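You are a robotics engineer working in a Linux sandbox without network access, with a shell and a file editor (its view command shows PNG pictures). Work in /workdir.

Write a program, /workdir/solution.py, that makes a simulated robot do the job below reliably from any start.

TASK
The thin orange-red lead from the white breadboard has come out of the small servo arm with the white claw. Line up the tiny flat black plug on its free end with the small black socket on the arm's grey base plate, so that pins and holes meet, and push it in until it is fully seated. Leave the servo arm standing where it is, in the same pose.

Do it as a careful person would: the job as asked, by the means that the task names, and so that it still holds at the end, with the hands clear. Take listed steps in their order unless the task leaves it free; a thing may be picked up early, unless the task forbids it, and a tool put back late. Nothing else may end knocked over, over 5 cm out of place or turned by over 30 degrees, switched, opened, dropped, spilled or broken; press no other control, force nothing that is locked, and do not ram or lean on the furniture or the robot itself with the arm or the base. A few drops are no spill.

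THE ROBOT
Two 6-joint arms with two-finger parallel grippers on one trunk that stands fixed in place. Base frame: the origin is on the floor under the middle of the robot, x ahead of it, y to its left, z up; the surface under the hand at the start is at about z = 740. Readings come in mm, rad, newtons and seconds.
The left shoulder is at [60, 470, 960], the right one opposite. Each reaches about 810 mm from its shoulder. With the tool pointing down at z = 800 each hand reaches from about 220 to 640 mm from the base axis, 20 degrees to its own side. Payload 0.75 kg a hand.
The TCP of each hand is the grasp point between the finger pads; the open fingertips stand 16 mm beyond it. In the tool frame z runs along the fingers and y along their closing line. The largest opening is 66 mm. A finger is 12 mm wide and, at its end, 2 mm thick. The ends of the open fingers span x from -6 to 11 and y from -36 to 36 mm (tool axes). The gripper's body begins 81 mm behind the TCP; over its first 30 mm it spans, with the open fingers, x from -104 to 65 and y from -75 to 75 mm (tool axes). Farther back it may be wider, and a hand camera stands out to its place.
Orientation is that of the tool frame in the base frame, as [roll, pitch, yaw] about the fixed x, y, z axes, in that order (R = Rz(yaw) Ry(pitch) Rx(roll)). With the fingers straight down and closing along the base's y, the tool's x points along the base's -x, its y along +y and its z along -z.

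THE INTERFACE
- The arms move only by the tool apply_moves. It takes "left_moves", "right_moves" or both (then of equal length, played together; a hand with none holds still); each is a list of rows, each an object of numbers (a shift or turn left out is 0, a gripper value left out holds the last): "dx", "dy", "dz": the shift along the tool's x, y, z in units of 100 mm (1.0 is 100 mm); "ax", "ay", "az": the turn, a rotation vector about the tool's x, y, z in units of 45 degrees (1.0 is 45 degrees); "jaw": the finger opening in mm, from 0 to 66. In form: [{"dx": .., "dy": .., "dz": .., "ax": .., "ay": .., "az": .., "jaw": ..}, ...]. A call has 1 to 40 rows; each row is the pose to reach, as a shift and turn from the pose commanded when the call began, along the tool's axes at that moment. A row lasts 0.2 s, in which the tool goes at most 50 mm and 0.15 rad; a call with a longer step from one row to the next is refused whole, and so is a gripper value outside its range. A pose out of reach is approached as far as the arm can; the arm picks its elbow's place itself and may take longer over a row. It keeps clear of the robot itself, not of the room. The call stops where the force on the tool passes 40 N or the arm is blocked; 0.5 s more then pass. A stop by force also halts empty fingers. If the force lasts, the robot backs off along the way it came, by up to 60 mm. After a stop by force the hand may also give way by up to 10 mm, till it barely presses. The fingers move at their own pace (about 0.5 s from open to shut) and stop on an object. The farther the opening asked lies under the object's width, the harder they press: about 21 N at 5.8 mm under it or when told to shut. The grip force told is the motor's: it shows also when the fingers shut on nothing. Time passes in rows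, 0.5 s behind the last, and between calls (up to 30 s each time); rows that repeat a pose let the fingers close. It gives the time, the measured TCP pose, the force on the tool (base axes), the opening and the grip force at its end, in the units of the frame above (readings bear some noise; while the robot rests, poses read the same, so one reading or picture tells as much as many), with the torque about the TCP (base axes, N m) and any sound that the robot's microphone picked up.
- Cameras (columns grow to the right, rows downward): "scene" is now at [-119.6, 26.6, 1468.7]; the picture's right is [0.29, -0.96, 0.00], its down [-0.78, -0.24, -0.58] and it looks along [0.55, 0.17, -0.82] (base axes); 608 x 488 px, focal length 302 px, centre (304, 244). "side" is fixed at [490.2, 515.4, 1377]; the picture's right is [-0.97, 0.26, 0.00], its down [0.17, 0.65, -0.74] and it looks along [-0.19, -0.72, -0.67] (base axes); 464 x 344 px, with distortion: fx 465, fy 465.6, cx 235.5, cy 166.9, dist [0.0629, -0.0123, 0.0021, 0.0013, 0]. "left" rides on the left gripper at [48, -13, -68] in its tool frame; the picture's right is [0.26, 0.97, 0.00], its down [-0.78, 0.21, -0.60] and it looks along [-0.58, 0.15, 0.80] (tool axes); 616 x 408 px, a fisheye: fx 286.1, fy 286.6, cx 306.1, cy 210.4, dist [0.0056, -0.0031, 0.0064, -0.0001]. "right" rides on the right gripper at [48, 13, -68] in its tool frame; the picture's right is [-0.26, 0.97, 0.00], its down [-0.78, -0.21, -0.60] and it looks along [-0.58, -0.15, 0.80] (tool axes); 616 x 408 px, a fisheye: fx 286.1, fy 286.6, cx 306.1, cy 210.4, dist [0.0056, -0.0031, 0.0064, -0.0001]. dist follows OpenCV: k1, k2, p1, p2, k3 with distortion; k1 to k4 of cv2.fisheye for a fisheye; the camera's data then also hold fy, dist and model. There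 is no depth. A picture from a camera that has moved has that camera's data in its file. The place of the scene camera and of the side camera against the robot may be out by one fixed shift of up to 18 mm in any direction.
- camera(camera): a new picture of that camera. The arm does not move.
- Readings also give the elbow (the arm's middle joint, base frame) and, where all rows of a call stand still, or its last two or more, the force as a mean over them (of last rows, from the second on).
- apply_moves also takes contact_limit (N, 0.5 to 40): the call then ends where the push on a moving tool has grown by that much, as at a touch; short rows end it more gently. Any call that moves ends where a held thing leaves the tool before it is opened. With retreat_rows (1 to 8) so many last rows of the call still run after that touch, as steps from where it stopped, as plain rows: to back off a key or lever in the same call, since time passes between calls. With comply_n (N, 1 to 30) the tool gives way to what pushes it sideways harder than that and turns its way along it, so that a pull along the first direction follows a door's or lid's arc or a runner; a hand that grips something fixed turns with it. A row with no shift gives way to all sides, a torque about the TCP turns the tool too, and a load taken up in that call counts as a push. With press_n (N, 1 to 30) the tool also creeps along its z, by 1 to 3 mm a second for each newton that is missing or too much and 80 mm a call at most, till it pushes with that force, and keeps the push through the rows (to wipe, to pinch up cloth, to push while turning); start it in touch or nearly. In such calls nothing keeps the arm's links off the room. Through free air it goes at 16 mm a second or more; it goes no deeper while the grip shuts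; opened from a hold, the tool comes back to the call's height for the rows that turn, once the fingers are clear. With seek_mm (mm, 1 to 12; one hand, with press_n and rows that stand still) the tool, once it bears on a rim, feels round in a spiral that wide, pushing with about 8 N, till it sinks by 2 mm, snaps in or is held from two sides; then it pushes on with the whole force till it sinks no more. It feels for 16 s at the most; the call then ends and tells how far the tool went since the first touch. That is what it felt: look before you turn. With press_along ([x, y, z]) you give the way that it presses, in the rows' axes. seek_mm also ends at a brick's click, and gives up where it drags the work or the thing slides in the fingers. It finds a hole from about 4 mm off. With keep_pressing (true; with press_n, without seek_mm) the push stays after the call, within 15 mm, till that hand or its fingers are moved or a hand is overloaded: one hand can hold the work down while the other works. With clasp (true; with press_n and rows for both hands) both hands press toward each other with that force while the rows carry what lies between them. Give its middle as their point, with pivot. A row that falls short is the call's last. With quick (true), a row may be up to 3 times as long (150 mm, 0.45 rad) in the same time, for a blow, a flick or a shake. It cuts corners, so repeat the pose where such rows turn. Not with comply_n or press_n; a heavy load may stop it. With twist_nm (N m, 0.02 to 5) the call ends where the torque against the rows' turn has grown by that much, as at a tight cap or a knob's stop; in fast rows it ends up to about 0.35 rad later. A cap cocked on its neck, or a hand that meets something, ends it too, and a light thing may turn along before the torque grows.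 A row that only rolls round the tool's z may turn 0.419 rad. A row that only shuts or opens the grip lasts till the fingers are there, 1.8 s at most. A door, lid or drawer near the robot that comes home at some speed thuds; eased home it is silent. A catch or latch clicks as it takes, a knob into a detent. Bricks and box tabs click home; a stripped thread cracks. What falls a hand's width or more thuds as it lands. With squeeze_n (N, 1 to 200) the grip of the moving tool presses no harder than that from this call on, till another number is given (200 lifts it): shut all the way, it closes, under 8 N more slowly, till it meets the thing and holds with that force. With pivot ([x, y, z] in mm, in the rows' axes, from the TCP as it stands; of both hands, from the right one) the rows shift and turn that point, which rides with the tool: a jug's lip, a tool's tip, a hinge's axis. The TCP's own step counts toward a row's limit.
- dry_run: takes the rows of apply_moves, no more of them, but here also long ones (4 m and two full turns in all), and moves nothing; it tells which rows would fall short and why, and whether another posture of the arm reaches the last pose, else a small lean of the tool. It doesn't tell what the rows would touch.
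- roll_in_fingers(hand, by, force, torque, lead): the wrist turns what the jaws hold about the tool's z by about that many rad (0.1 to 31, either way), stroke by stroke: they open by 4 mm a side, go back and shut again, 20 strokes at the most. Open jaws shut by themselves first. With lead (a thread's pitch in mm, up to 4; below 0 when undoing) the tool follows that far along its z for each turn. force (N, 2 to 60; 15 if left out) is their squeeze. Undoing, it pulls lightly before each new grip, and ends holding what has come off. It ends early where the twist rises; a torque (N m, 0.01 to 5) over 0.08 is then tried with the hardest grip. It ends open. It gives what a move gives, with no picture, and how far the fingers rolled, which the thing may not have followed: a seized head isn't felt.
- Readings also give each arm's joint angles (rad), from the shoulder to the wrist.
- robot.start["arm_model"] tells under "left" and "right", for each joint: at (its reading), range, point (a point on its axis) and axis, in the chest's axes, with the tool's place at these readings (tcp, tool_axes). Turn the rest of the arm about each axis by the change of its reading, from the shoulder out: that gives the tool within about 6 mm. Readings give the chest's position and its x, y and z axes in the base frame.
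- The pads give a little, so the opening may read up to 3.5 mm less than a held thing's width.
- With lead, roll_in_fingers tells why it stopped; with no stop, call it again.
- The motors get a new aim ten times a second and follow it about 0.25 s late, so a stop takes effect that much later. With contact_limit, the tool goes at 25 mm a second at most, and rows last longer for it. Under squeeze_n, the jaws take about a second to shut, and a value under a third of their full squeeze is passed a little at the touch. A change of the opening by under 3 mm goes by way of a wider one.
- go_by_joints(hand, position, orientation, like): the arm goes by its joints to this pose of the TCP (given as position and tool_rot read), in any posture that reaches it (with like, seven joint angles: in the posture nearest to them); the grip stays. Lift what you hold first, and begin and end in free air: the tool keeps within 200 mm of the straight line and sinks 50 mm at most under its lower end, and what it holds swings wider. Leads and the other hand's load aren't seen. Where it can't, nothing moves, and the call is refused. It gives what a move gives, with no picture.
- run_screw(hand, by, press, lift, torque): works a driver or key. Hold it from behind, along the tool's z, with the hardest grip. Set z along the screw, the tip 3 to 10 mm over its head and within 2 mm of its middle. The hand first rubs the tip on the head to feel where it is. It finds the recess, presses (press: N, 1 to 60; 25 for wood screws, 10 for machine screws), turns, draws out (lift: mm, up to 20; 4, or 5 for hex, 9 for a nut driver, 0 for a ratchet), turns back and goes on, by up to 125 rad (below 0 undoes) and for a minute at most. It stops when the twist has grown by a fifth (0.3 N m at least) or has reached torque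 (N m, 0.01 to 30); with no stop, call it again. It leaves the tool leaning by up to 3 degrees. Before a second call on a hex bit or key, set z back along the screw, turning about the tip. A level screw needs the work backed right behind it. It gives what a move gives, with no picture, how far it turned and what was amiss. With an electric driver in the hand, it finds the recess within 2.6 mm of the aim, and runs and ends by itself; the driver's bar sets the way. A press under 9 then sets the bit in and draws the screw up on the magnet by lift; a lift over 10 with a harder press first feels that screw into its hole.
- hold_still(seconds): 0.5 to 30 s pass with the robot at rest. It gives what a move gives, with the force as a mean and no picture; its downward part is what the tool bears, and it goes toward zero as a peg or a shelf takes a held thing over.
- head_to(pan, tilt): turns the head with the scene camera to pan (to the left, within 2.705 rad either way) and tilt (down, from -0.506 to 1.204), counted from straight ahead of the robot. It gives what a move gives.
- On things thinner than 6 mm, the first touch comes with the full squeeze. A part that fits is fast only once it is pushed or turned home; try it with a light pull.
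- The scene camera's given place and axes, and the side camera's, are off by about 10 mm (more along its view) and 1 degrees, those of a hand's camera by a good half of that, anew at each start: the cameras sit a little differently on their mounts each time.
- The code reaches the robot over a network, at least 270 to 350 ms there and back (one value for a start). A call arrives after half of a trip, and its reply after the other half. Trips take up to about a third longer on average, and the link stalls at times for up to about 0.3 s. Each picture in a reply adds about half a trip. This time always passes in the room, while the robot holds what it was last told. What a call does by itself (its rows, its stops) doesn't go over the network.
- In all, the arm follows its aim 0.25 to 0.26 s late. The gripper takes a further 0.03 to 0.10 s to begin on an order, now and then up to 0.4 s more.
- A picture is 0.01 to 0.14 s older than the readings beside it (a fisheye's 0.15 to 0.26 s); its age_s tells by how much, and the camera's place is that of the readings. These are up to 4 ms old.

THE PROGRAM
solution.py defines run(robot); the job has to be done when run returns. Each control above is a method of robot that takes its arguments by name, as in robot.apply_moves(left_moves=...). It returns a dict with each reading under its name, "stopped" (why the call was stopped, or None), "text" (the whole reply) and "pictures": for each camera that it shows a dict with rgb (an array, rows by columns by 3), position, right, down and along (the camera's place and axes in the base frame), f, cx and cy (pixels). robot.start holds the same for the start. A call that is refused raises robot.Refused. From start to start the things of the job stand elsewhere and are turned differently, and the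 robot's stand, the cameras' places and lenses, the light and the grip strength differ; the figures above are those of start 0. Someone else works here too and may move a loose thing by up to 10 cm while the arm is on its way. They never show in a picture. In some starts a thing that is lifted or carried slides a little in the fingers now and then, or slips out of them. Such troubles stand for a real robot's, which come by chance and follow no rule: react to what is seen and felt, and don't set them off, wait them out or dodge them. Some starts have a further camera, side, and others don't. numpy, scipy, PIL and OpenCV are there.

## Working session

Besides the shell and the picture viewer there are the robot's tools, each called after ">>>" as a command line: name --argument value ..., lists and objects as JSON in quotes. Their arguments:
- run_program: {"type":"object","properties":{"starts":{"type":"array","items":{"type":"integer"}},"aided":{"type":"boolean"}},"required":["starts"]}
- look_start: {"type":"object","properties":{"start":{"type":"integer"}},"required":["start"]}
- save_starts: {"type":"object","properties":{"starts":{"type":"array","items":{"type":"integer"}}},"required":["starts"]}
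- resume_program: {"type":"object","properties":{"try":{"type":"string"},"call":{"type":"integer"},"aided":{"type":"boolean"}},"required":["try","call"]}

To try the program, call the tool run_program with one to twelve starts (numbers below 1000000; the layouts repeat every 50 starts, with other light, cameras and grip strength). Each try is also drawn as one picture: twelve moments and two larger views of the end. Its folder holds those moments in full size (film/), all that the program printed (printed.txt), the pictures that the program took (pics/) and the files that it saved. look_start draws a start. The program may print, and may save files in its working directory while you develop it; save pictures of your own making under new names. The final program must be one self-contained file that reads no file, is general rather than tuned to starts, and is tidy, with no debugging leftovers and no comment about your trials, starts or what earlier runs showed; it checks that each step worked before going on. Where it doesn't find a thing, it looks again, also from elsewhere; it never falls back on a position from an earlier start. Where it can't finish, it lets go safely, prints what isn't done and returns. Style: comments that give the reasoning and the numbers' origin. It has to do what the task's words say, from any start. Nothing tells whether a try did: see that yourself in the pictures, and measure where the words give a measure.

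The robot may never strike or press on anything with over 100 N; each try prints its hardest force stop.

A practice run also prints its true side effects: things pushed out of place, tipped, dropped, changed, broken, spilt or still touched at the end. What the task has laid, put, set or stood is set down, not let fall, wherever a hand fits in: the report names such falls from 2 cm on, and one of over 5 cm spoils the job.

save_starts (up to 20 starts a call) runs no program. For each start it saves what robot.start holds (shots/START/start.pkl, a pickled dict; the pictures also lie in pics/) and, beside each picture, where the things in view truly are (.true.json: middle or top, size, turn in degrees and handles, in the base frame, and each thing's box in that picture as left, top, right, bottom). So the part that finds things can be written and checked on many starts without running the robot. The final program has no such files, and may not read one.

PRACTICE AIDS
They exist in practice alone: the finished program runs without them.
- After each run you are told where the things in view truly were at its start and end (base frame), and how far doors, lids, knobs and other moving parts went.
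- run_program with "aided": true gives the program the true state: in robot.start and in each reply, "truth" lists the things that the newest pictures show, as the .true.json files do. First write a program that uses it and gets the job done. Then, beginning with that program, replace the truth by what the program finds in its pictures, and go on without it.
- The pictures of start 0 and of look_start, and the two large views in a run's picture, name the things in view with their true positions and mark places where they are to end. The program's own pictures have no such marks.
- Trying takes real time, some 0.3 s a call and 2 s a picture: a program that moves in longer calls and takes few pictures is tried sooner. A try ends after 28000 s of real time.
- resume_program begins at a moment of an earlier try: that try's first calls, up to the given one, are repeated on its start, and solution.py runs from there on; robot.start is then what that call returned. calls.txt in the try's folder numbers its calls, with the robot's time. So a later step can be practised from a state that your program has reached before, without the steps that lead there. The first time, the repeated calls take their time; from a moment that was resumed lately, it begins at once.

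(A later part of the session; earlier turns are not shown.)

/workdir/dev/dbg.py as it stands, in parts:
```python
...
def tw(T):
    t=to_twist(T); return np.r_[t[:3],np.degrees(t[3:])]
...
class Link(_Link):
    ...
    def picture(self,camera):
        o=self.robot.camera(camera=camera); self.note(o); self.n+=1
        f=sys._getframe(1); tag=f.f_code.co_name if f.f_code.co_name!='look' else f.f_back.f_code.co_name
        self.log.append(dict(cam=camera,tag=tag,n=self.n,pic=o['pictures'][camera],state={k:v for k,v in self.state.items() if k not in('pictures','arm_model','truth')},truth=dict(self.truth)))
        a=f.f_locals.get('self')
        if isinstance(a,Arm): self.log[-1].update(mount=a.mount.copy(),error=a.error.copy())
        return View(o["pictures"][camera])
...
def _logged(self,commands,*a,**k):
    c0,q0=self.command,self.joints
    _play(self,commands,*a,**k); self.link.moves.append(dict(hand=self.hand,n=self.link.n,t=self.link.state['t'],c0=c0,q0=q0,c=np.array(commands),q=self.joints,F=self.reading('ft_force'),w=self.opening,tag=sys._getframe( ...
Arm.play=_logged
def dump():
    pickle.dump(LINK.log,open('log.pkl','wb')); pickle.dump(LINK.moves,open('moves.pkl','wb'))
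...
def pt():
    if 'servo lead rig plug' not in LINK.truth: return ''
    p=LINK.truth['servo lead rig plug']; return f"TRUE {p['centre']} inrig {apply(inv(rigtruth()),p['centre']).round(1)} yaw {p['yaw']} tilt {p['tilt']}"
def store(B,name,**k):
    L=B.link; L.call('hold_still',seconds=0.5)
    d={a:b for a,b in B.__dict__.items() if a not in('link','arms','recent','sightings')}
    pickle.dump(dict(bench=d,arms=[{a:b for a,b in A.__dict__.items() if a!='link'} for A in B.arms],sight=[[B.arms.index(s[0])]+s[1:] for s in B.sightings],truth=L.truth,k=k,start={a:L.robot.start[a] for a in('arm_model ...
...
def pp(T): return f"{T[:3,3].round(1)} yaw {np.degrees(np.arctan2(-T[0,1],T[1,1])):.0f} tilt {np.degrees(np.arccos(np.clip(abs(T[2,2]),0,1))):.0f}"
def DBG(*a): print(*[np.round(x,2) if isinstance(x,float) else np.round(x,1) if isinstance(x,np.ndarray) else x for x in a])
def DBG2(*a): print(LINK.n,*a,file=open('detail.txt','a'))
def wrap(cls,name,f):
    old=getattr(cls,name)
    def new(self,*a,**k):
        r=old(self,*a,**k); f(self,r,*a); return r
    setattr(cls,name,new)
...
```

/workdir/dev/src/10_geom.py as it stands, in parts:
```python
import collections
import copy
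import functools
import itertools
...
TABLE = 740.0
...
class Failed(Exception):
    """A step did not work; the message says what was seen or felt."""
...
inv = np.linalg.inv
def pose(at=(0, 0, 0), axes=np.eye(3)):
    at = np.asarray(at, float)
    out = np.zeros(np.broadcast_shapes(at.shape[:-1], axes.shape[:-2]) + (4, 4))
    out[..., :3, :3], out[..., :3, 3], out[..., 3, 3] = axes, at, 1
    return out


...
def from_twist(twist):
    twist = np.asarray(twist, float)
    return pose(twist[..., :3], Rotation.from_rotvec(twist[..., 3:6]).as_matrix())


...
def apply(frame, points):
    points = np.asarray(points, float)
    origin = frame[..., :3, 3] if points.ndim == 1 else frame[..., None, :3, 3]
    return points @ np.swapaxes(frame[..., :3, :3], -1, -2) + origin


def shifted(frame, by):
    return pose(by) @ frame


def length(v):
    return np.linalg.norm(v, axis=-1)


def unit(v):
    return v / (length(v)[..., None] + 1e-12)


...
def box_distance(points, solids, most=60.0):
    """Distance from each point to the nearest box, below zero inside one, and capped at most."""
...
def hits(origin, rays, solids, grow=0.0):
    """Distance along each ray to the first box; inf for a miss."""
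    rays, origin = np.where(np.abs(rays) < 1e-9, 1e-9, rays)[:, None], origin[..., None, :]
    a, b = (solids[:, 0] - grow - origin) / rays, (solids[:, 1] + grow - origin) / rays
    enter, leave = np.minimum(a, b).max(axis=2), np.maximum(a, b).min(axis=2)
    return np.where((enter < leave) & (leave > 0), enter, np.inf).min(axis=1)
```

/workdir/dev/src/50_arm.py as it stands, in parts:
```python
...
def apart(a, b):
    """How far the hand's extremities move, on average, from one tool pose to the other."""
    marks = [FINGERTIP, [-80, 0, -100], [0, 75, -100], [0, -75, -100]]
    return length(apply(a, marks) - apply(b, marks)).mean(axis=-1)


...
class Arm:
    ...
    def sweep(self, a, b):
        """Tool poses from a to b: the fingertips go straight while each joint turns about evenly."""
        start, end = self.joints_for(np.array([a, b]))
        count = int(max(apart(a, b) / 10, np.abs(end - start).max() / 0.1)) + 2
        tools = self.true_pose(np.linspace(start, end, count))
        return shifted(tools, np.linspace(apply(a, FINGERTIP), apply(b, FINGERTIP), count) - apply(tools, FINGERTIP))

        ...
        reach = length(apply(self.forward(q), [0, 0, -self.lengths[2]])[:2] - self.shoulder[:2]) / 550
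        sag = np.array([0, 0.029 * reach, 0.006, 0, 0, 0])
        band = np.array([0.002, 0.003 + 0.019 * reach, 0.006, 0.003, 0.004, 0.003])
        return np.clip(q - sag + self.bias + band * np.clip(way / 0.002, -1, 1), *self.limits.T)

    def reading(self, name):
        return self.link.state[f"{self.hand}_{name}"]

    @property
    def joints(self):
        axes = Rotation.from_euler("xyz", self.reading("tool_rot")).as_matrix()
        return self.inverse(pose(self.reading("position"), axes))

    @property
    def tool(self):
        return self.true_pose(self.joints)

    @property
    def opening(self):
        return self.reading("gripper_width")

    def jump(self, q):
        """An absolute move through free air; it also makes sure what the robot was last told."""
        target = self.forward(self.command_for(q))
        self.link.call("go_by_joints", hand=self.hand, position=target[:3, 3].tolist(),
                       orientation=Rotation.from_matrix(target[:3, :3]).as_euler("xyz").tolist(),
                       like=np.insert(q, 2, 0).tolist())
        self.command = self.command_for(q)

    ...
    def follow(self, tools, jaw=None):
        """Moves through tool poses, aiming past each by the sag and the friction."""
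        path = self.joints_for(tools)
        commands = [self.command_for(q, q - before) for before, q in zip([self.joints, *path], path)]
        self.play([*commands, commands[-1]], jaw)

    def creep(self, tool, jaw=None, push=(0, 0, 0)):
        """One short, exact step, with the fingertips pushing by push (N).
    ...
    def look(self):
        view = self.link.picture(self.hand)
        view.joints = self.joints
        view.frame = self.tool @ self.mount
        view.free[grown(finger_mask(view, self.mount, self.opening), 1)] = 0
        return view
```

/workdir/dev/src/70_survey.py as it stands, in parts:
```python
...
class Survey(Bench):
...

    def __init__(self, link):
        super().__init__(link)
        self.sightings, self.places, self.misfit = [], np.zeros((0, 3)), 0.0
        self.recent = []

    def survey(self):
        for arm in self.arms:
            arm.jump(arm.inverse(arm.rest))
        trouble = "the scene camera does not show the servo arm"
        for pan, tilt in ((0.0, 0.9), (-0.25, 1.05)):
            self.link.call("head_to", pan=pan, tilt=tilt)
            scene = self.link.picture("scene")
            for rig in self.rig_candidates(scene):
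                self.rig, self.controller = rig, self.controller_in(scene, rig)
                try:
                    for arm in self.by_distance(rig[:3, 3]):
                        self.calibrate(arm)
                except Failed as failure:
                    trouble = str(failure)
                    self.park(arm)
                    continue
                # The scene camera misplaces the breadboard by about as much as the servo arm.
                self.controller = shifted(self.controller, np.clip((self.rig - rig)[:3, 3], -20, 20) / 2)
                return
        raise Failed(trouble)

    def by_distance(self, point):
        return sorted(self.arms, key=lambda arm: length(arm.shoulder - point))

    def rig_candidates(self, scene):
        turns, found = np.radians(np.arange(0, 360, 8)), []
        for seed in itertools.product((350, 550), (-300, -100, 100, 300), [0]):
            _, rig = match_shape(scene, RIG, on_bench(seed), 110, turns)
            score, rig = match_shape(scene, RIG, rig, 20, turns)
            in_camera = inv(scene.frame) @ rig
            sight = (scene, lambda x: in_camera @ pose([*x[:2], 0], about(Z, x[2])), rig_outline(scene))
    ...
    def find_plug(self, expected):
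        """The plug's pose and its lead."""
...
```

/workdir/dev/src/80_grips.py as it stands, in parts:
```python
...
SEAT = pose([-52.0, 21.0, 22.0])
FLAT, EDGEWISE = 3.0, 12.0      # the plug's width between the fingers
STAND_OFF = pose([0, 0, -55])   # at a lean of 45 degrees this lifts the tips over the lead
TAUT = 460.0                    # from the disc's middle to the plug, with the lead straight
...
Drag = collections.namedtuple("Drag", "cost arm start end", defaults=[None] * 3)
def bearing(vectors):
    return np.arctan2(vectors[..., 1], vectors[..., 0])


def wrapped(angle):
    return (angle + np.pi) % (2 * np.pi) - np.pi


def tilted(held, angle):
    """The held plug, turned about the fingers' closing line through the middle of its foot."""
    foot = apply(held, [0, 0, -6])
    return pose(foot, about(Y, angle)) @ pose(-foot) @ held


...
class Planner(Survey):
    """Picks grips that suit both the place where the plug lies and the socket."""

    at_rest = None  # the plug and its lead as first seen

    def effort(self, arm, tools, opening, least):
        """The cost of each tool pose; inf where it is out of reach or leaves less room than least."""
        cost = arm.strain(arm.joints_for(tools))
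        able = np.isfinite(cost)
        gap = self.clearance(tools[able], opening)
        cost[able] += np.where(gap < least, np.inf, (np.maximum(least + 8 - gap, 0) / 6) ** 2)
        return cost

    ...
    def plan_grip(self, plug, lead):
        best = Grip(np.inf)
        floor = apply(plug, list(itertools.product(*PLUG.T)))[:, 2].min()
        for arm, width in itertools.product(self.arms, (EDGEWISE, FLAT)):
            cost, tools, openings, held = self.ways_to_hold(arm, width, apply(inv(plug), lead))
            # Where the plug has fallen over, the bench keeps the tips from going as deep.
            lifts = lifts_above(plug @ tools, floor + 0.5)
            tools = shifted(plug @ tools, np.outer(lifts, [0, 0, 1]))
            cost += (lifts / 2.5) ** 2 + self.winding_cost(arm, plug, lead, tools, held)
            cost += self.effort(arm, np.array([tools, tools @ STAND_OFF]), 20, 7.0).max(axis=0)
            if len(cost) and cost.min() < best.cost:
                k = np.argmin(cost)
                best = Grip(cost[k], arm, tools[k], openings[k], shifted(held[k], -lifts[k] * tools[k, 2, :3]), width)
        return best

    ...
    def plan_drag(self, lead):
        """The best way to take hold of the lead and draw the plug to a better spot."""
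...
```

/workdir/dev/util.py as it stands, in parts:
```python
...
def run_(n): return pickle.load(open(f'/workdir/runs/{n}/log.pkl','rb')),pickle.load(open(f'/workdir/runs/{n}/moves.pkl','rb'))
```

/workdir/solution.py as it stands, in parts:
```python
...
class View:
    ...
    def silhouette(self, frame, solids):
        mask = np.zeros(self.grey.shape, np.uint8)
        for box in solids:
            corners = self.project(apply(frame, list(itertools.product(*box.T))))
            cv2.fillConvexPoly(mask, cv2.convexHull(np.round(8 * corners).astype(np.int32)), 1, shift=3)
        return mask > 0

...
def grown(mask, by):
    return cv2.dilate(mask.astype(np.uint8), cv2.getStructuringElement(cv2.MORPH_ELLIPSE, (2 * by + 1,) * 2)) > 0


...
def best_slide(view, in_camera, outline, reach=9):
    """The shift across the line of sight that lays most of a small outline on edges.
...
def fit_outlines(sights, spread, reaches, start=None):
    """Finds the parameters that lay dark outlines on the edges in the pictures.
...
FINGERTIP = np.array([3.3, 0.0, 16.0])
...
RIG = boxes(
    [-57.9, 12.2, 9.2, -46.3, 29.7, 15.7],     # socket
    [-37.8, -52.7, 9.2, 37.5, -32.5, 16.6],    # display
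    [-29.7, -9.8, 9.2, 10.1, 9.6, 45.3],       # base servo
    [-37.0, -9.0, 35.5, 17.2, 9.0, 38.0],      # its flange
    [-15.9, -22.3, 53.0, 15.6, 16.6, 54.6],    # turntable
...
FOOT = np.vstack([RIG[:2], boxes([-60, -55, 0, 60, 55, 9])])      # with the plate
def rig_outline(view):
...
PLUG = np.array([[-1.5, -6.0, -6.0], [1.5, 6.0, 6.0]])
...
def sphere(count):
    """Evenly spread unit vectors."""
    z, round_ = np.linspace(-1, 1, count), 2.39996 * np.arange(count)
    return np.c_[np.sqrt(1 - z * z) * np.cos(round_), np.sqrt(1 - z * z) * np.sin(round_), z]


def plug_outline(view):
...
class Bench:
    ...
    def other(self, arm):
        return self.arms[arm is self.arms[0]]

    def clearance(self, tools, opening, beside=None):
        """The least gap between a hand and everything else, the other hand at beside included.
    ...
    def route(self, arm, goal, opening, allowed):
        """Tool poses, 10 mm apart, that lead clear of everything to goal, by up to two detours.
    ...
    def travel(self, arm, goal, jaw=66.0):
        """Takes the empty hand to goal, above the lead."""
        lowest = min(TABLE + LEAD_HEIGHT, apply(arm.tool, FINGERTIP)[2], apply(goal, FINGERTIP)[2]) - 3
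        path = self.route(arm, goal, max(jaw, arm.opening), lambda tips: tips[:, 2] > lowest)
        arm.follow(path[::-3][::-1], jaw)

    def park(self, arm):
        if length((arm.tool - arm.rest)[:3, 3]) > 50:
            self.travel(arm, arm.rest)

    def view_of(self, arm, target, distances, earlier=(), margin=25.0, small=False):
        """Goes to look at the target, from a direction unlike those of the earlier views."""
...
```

View /tmp/a.png

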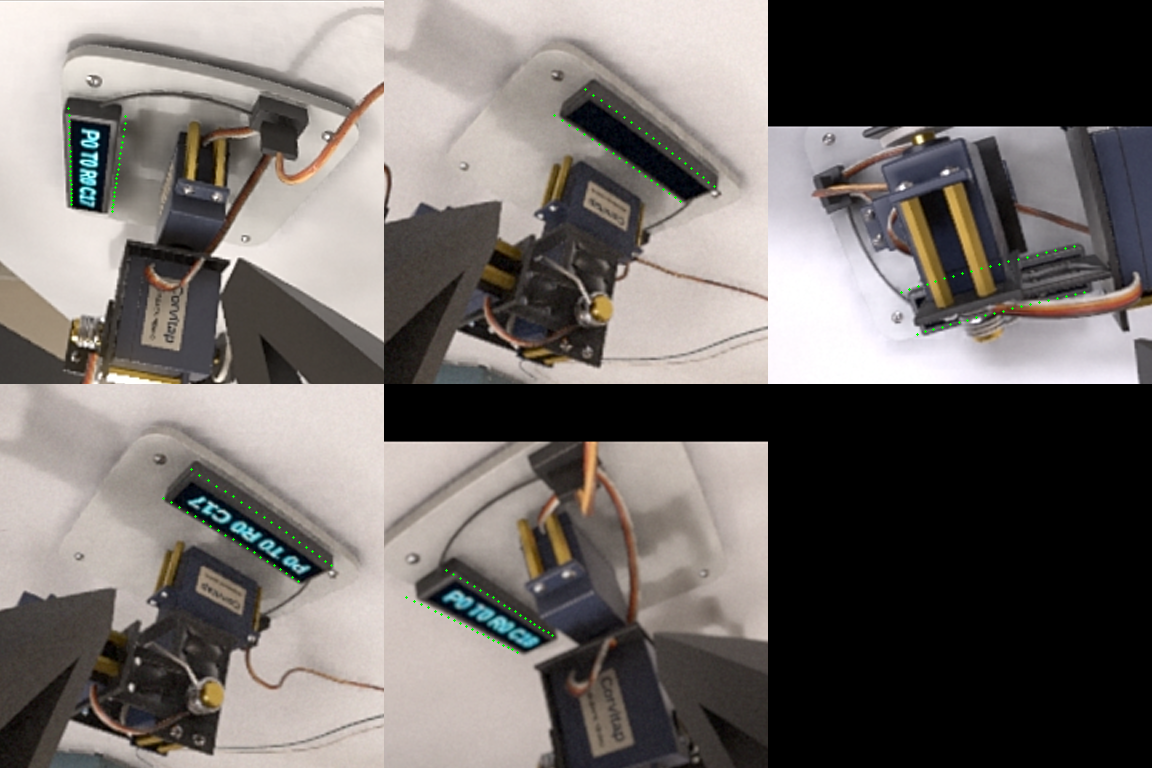

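```bash
cd /workdir/dev; cat > d.py <<'E'
from lib import *
L,M=run_('029_start0')
print([(m['n'],m['tag'],m['w']) for m in M if 40<m['n']<52])
for e in L:
    r=e['truth']['servo claw rig']; print(e['n'],r['centre'][:2],r['yaw'],end='; ')
E
python d.py; tail -22 ../runs/029_start0/detail.txt; ls ../runs/029_start0/film
```

```text
[(41, 'creep', 15.7), (42, 'creep', 15.7), (43, 'creep', 15.7), (44, 'creep', 15.7), (45, 'creep', 15.7), (46, 'grip', 1.4), (47, 'follow', 1.4), (48, 'follow', 1.4), (49, 'creep', 1.4), (50, 'creep', 1.4), (51, 'grip', 11.2)]
4 [414.0, -9.0] -151.0; 6 [414.0, -9.0] -151.0; 8 [414.0, -9.0] -151.0; 10 [414.0, -9.0] -151.0; 12 [414.0, -9.0] -151.0; 14 [414.0, -9.0] -151.0; 17 [414.0, -9.0] -151.0; 19 [414.0, -9.0] -151.0; 21 [414.0, -9.0] -151.0; 23 [414.0, -9.0] -151.0; 25 [414.0, -9.0] -151.0; 29 [414.0, -9.0] -151.0; 31 [414.0, -9.0] -151.0; 33 [414.0, -9.0] -151.0; 35 [414.0, -9.0] -151.0; 37 [414.0, -9.0] -151.0; 54 [414.0, -9.0] -151.0; 56 [414.0, -9.0] -151.0; 58 [414.0, -9.0] -151.0; 61 [414.0, -9.0] -151.0; 63 [414.0, -9.0] -151.0; 65 [414.0, -9.0] -151.0; 74 [414.0, -9.0] -151.0; 77 [414.0, -9.0] -151.0; 80 [414.0, -9.0] -151.0; 96 [410.0, -7.0] -147.0; 61 approach [ 0.27  0.16 -0.1 ] [-0.59  1.29 -0.23] 0.9375
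63 approach [ 0.19 -0.23  2.55] [-0.01  0.26 -1.94] 0.9523809523809523
74 held [436.9 211.8 763.9] yaw 7 tilt 3 TRUE [435.0, 212.0, 765.0] inrig [-125.5 -183.1   25. ] yaw 8.0 tilt 3
77 held [467.7  28.9 777.3] yaw -145 tilt 4 TRUE [466.0, 28.0, 777.0] inrig [-63.4  -7.2  37. ] yaw -145.0 tilt 4
80 hover [-58.6  21.   32.2] yaw 0 tilt 0 TRUE [475.0, 1.0, 772.0] inrig [-58.2  20.8  32. ] yaw -151.0 tilt 1
81 ins 0 [-0.55 -2.21  6.53 -0.23 -0.    0.09] [16.5, -15.7, -7.5]
82 ins 1 [-0.27 -0.49  6.36 -0.11  0.1   0.03] [-11.7, 11.4, 4.9]
83 ins 2 [-0.25 -0.13  4.19  0.    0.1   0.01] [-6.6, 6.0, 5.3]
84 ins 3 [-0.18 -0.43  2.76 -0.11  0.09  0.01] [-8.7, 8.3, 5.0]
85 ins 4 [-0.45  0.09  2.18  0.    0.09  0.01] [-6.2, 6.5, 5.5]
86 ins 5 [-0.62  0.8   2.02  0.17  0.04  0.09] [-13.4, 12.9, 5.7]
87 ins 6 [-0.47  1.08  1.74  0.3  -0.06  0.26] [3.6, -4.2, 6.6]
88 ins 7 [-0.03  0.39  1.15  0.07 -0.36  0.4 ] [-11.8, 10.4, 5.8]
89 ins 8 [-0.13  0.6   1.18  0.19 -0.36  0.39] [-2.0, 1.1, 11.1]
90 ins 9 [-0.29 -0.36 -0.21 -4.81  0.25 -0.2 ] [-13.2, 14.2, 9.0]
00_0s.png
01_6s.png
02_27s.png
03_42s.png
04_56s.png
05_74s.png
06_101s.png
07_112s.png
08_131s.png
09_149s.png
10_185s.png
11_204s.png
```

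View /workdir/runs/029_start0/film.png

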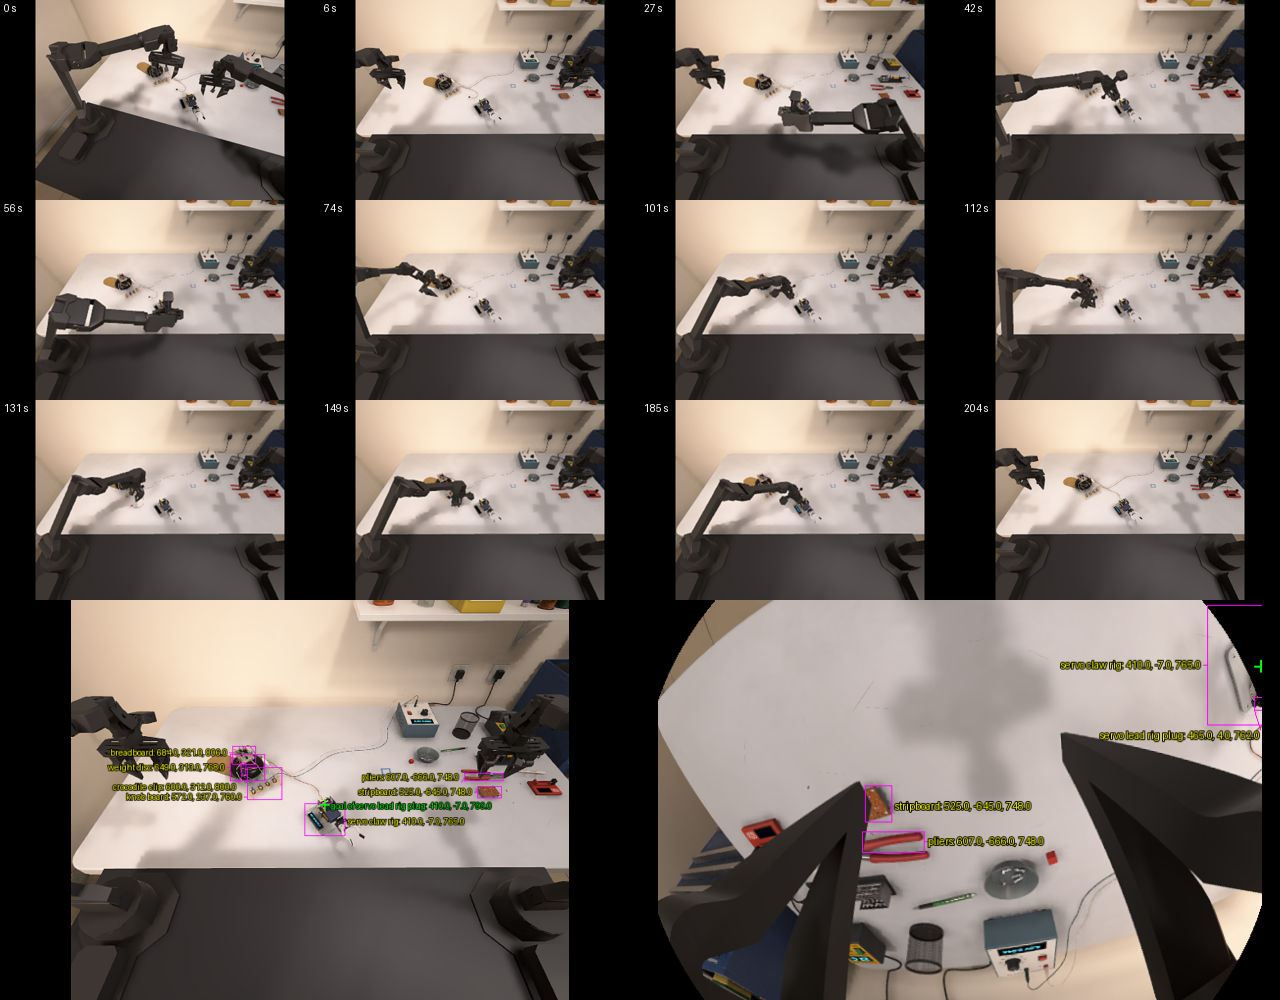

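```bash
cd /workdir/dev; cp src/90_job.py old_90_job.py; cat > src/90_job.py <<'E'


# ---------------------------------------------------------------- the job

HOVER = 10.0  # above the seat; the lead's arch then still passes under the boom
ATTEMPTS = 10


class Job(Planner):
    def __init__(self, link):
        super().__init__(link)
        self.expected = None  # where the plug was left
        self.working = None   # the arm whose hand is down among the things
        self.put_down = None  # the tool pose at which that hand, if shut, can let go
        self.drags = 0

    def attempt(self):
        """One go at the job, from wherever the plug lies; tells whether it ended seated."""
        if self.rig_has_moved():
            self.survey()
        plug, lead = self.find_plug(self.expected)
        self.at_rest, self.expected = self.at_rest or (plug, lead), plug[:3, 3]
        grip = self.plan_grip(plug, lead)
        drag = self.plan_drag(lead) if grip.cost > 2.5 else Drag(np.inf)
        # A drag has risks of its own, and each one that did not help counts against the next.
        if drag.cost + 1.2 + self.drags < grip.cost:
            self.drag(drag)
            return False
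        if np.isinf(grip.cost):
            raise Failed("neither hand can get at the plug or its lead")
        self.tried.append(grip)
        self.plug_in(grip, self.pick(grip, plug))
        seated = grip.arm.tool
        self.let_go()
        if not self.link.snapped:
            raise Failed("the plug came out again when it was let go")
        if not self.display_lit(grip.arm):
            self.unplug(grip, seated)
            raise Failed("the display stays dark, so the pins have not met")
        return True

    def stand_off(self, arm, tool, opening):
        self.park(self.other(arm))
        self.travel(arm, tool @ STAND_OFF, opening)
        arm.creep(tool @ STAND_OFF)
        self.check_rig()
        self.working = arm

    def check_rig(self):
        if self.rig_has_moved():
            raise Failed("the servo arm has been moved")

    def close_on(self, arm, tool):
        for back in (12, 5, 2, 0, 0):
            arm.creep(tool @ pose([0, 0, -back]))
        self.put_down = tool
        arm.grip(0, 5)

    def drag(self, drag):
        """Draws the lead along the bench; the plug trails and stands up again by itself."""
        self.stand_off(drag.arm, drag.start, 16)
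        drag.arm.creep(drag.start @ pose([0, 0, -30]))
        self.close_on(drag.arm, drag.start)
        if not drag.arm.holding:
            raise Failed("the fingers have missed the lead")
        self.drags += 1
        self.put_down = drag.end
        self.expected = self.expected + apply(drag.end, FINGERTIP) - apply(drag.start, FINGERTIP)
        self.let_go()

    def pick(self, grip, plug):
        """Takes the plug, looking at it again on the way in; gives its pose in the hand."""
        arm, approach, sights = grip.arm, inv(plug) @ grip.tool, []
        self.stand_off(arm, grip.tool, grip.opening)
        x = np.zeros(6)
        for back in (35, 20, 12):
            view = arm.look()
            in_camera, outline = inv(view.frame) @ plug, plug_outline(view)
            sights.append((view, lambda x, seen=in_camera: seen @ from_twist(x), outline))
            x[:3] += best_slide(view, in_camera @ from_twist(x), outline, 12) @ in_camera[:3, :3]
            x, _, share = fit_outlines(sights, np.repeat([3, 0.04], 3), (5, 4, 3, 2, 2), x)
            (DBG if back == 12 else DBG2)('approach', x[:3], np.degrees(x[3:]), share)
            if share < 0.5:
                raise Failed("the plug is not where it was seen")
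            arm.creep(plug @ from_twist(x) @ approach @ pose([0, 0, -back]))
        self.close_on(arm, plug @ from_twist(x) @ approach)
        self.expected = None
        arm.follow(arm.sweep(arm.tool, self.put_down @ pose([0, 0, -20])))
        return self.sight_held(grip, grip.held)

    def sight_held(self, grip, held):
        """The plug's pose in the hand, seen against the bright bench."""
        arm = grip.arm
        # The pads give by about a millimetre, and a plug that sits askew is wider.
        if not -2.2 < arm.opening - grip.width < 2:
            raise Failed(f"the fingers are {arm.opening} mm apart, not on the plug as planned")
        view = arm.look()
        sight = (view, lambda x: inv(arm.mount) @ pose(held[:3, 3]) @ from_twist(x) @ pose(axes=held[:3, :3]), plug_outline(view))
        # Between the pads it can slide and pivot, and turn askew if held edgewise.
        spread = [1.5, 0.3, 1.5, 0.04, 0.12, 0.04] if grip.width == EDGEWISE else [1.5, 0.2, 1.5, 0.02, 0.08, 0.02]
        starts = [[x, 0, z, 0, angle, 0] for x, z, angle in itertools.product((0, -3, 3), (0, -3, 3), (0, -0.3, 0.3))]
        fits = [fit_outlines([sight], spread, (6, 4, 3, 2, 2), start) for start in starts]
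        x, _, share = max(fits, key=lambda fit: fit[2] - 0.02 * length(fit[0] / spread))
        DBG('held', arm.opening, x[:3], np.degrees(x[3:]), share)
        if share < 0.4:
            raise Failed("the plug does not show between the fingers")
        return arm.mount @ sight[1](x)

    def plug_in(self, grip, held):
        arm = grip.arm
        self.check_rig()
        # The plug may slide on the way, so look again where it last has a bright ground.
        path = np.array([arm.tool, *self.low_route(arm, self.above_socket(grip, held))])
        eyes, plugs = (apply(inv(self.rig) @ path, part[:3, 3]) for part in (arm.mount, held))
        bright = np.isinf(hits(eyes, unit(plugs - eyes), RIG, 12.0))
        way = path[:np.flatnonzero(bright).max(initial=0) + 1]
        for _ in range(3):
            arm.follow(way)
            held, opening = self.sight_held(grip, held), arm.opening
            above = self.above_socket(grip, held)
            arm.follow(self.low_route(arm, above))
            arm.creep(above)
            if self.insert(grip, self.sight_socket(arm, held) @ SEAT, held, opening):
                return
            arm.creep(above)
            way = self.low_route(arm, way[-1])
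        raise Failed("the plug does not go into the socket")

    def low_route(self, arm, goal):
        """A way for a hand that holds the plug or the lead: low, without stretching the lead
        and without winding it round the servo arm."""
        ends, anchor, axis = apply(np.array([arm.tool, goal]), FINGERTIP), self.controller[:3, 3], self.rig[:3, 3]

        def round_rig(points):
            return wrapped(bearing(points - axis) - bearing(anchor - axis))

        def off_plate(points):
            return box_distance(apply(inv(self.rig), points), FOOT)

        def allowed(tips):
            return ((tips[:, 2] > ends[:, 2].min() - 2) & (tips[:, 2] < max(ends[:, 2].max() + 2, TABLE + 40))
                    & (length(tips - anchor) < max(length(ends - anchor).max() + 5, TAUT - 25))
                    & ((np.cos(round_rig(tips) - round_rig(ends).mean()) > -0.95) | (abs(round_rig(ends[1])) > 2))
                    & (off_plate(tips) > min(12, off_plate(ends).min() - 1)))
        return self.route(arm, goal, arm.opening, allowed)

    def above_socket(self, grip, held):
        """The tool pose that holds the plug over the socket, as upright as there is room for."""
        angles = np.radians(np.arange(-12, 13, 3))
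        tools = self.rig @ SEAT @ inv(tilted(held, angles))
        cost = self.effort(grip.arm, tools, grip.width, 2.0) + (angles / 0.05) ** 2
        if np.isinf(cost.min()):
            raise Failed("held like this, the plug cannot be brought to the socket")
        # A little away from the servo, as the hand arrives some millimetres off.
        return shifted(tools[np.argmin(cost)], self.rig[:3, :3] @ [-6, 0, HOVER])

    def sight_socket(self, arm, held):
        """The servo arm's pose as this hand sees it from here, which cancels the arm's errors."""
        view = arm.look()
        view.free[grown(view.silhouette(arm.tool @ held, [PLUG]), 6)] = 0
        pivot = SEAT[:3, 3]
        in_camera = inv(view.frame) @ self.rig @ pose(pivot)
        sight = (view, lambda x: in_camera @ from_twist(x) @ pose(-pivot), rig_outline(view))
        fits = [fit_outlines([sight], np.repeat([1.0, 0.005], 3), (7, 5, 3, 2, 2), np.r_[offset, 0, 0, 0])
                for offset in np.vstack([np.zeros(3), 3 * sphere(8)])]
        x, _, share = max(fits, key=lambda fit: fit[2] - 0.01 * length(fit[0][:3]))
        DBG('socket', x[:3], np.degrees(x[3:]), share)
        if share < 0.3:
            self.rig_pixels = None
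            raise Failed("the socket is not where it was seen")
        return view.frame @ sight[1](x)

    def insert(self, grip, seat, held, opening):
        """Lowers the plug into the socket and pushes it home; tells whether it snapped in.

        It goes in within about 2 mm and 4 degrees, so a miss is followed by rocking it and
        by setting it down a little aside. A changed opening means that it has turned in the fingers.
        """
        arm = grip.arm
        across = (seat @ inv(held))[:3, 1]
        along = unit(np.cross(across, [0, 0, 1]))
        angles = np.radians([0, 3, -3, 6, -6, 9, -9, 12, -12])
        upright = angles[np.argmax(np.isfinite(self.effort(arm, seat @ inv(tilted(held, angles)), grip.width, 1.0)))]
        steps = [([0, 0, z], upright, 0) for z in (HOVER, 6, 4)]
        for aside in (0 * along, 2.5 * along, -2.5 * along):
            steps += [(aside + [0, 0, z], upright, 0) for z in (3, 2, 1, 0, -0.7)]
            steps += [(aside + [0, 0, -1], angle, 2) for angle in np.radians([0, 0, 5, 10, 15, 7, 0, -5, -10, -15, -7, 0])]
        for n, (shift, angle, push) in enumerate(steps):
            if abs(arm.opening - opening) > 1.5:
                break
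            tool = shifted(seat @ inv(tilted(held, angle)), shift)
            if np.isfinite(self.effort(arm, tool[None], grip.width, 1.0)[0]):
                arm.creep(tool, push=(0, 0, -push))
                DBG2('ins', n, tw(inv(seat) @ arm.tool @ held), arm.reading('ft_force'), arm.opening)
            if self.link.snapped:
                DBG('snapped at step', n)
                for push in (4, 0.5):
                    arm.creep(arm.tool, push=(0, 0, -push))
                break
        return self.link.snapped

    def unplug(self, grip, seated):
        self.stand_off(grip.arm, seated, grip.width + 4)
        self.close_on(grip.arm, seated)
        self.put_down, self.expected = grip.tool, None
        grip.arm.creep(shifted(seated, [0, 0, HOVER]))

    def let_go(self):
        """Sets down what the hand holds, unless it is plugged in, and draws the fingers off it."""
        arm, put_down = self.working, self.put_down
        self.working = self.put_down = None
        if arm is None:
            return
        if put_down is not None and arm.holding and not self.link.snapped:
            with reported():
                arm.follow(arm.sweep(arm.tool, shifted(arm.tool, [0, 0, 5])))
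                arm.follow(self.low_route(arm, shifted(put_down, [0, 0, 5])))
                for _ in range(2):
                    arm.creep(put_down)
        if self.expected is None:
            self.expected = np.r_[apply(arm.tool, FINGERTIP)[:2], TABLE + 10]
        if put_down is not None:
            # At the socket the servo leaves the fingers little room to open.
            arm.grip(arm.opening + (10 if self.clearance(arm.tool, arm.opening + 10) > 8 else 4), 5)
        arm.follow(arm.tool @ pose(np.outer([0.05, 0.1, 0.2, 0.3, 0.45, 0.6, 0.8, 1], STAND_OFF[:3, 3])))

    def display_lit(self, arm):
        """Whether the display on the base plate shows its cyan text, some 200 square mm of it."""
        middle, views = apply(self.rig, RIG[1].mean(axis=0)), []
        for _ in range(3):
            view = self.view_of(arm, middle, (200, 250, 300), views, small=True)
            views.append(view)
            red, green, blue = view.rgb[grown(view.silhouette(self.rig, RIG[1:2]), 8)].T
            cyan = (np.minimum(green, blue) > red + 40) & (green > 100)
            area = cyan.sum() * (length(middle - view.frame[:3, 3]) / view.focal[0]) ** 2
            DBG('cyan', float(area))
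            if area > 25:
                return True
        return False


@contextlib.contextmanager
def reported():
    """Prints why a step failed, and goes on."""
    try:
        yield
    except Failed as failure:
        print(failure)


def run(robot):
    job, lit = Job(Link(robot)), False
    for _ in range(ATTEMPTS):
        with reported():
            lit = job.attempt()
        with reported():
            job.let_go()
        if job.link.snapped:
            break
    for arm in job.arms:
        with reported():
            job.park(arm)
    if not job.link.snapped:
        print("Not done: the plug is not in its socket.")
    elif not lit:
        print("Not sure: the plug is in its socket, but the display was not seen to light.")
E
python - <<'E'
import re
p='src/10_geom.py'; s=open(p).read(); s=s.replace("import collections\n","import collections\nimport contextlib\n"); open(p,'w').write(s)
p='src/50_arm.py'; s=open(p).read()
s=s.replace('''    def jump(self, q):''','''    @property
    def holding(self):
        """Whether shut fingers have something between them; on the lead they read 1.4 mm."""
        return self.opening > 0.7

    def jump(self, q):''')
open(p,'w').write(s)
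p='src/70_survey.py'; s=open(p).read()
s=s.replace('''        self.recent = []

    def survey(self):
        for arm in self.arms:
''','''        self.recent = []
        self.rig_pixels = None  # where the scene camera shows the servo arm's dark parts

    def survey(self):
        self.rig_pixels = None
        for arm in self.arms:
            # What stands on the bench is not known yet, so a low hand first rises above it all.
            if (low := TABLE + 170 - arm.tool[2, 3]) > 0 and self.rig is not None:
                arm.follow(arm.sweep(arm.tool, shifted(arm.tool, [0, 0, low])))
''')
s=s.replace('''-20, 20) / 2)
                return
        raise Failed(trouble)
''','''-20, 20) / 2)
                self.rig_pixels = scene.silhouette(rig, RIG) & (scene.grey < 0.4 * scene.bench.mean())
                return
        raise Failed(trouble)

    def rig_has_moved(self):
        """The robot's arms are dark too, so only a move can turn the servo arm's pixels bright."""
        if self.rig_pixels is None:
            return True
        scene = self.link.picture("scene")
        DBG2('moved', np.mean(scene.grey[self.rig_pixels] > 0.6 * scene.bench.mean()), self.rig_pixels.sum())
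        return np.mean(scene.grey[self.rig_pixels] > 0.6 * scene.bench.mean()) > 0.15
''')
open(p,'w').write(s)
p='src/80_grips.py'; s=open(p).read()
s=s.replace('''    at_rest = None  # the plug and its lead as first seen
''','''    def __init__(self, link):
        super().__init__(link)
        self.at_rest = None  # the plug and its lead as first seen
        self.tried = []      # grips that have not led to a seated plug
''')
s=s.replace('''            cost += self.effort(arm, np.array([tools, tools @ STAND_OFF]), 20, 7.0).max(axis=0)
''','''            cost += self.effort(arm, np.array([tools, tools @ STAND_OFF]), 20, 7.0).max(axis=0)
            cost += sum(apart(inv(held), inv(old.held)) < 30 for old in self.tried if old.arm is arm)
''')
open(p,'w').write(s)
p='dbg.py'; s=open(p).read()
s=s.replace("d.spot,","(apply(d.end,FINGERTIP)-apply(d.start,FINGERTIP))[:2],")
s=s.replace("w=self.opening,tag","w=self.opening,truth=dict(self.link.truth),tag")
s+='''_survey=Job.survey
def _s(self):
    _survey(self); globals()['JOB']=self; store(self,'s.pkl')
Job.survey=_s
_F=Failed.__init__
def _f(self,*a): _F(self,'[%d] '%LINK.n+a[0]+' @'+'<'.join(x.name for x in traceback.extract_stack()[-2:-6:-1]))
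Failed.__init__=_f
wrap(Job,'inspect',lambda s,r,*a:DBG2('arch',apply(inv(r[0]),r[1][2:7])[:,0].mean(),pp(r[0]),pt()))
_run=run
def run(robot):
    try: _run(robot)
    finally: dump()
    print('END',LINK.n,LINK.state['t'],pt())
'''
s=s.replace("if a not in('link','arms','recent','sightings')","if a not in('link','arms','recent','sightings','tried')")
open(p,'w').write(s)
E
cat > mk.sh <<'E'
#!/bin/sh
# mk.sh: dev build;  mk.sh final: without the debugging lines
cd /workdir/dev
if [ "$1" = final ]; then cat src/*.py | grep -v 'DBG' > ../solution.py; else cat src/*.py dbg.py $1 > ../solution.py; fi
python -m py_compile ../solution.py && wc -l ../solution.py
E
chmod +x mk.sh; ./mk.sh
```

```text
1589 ../solution.py
```

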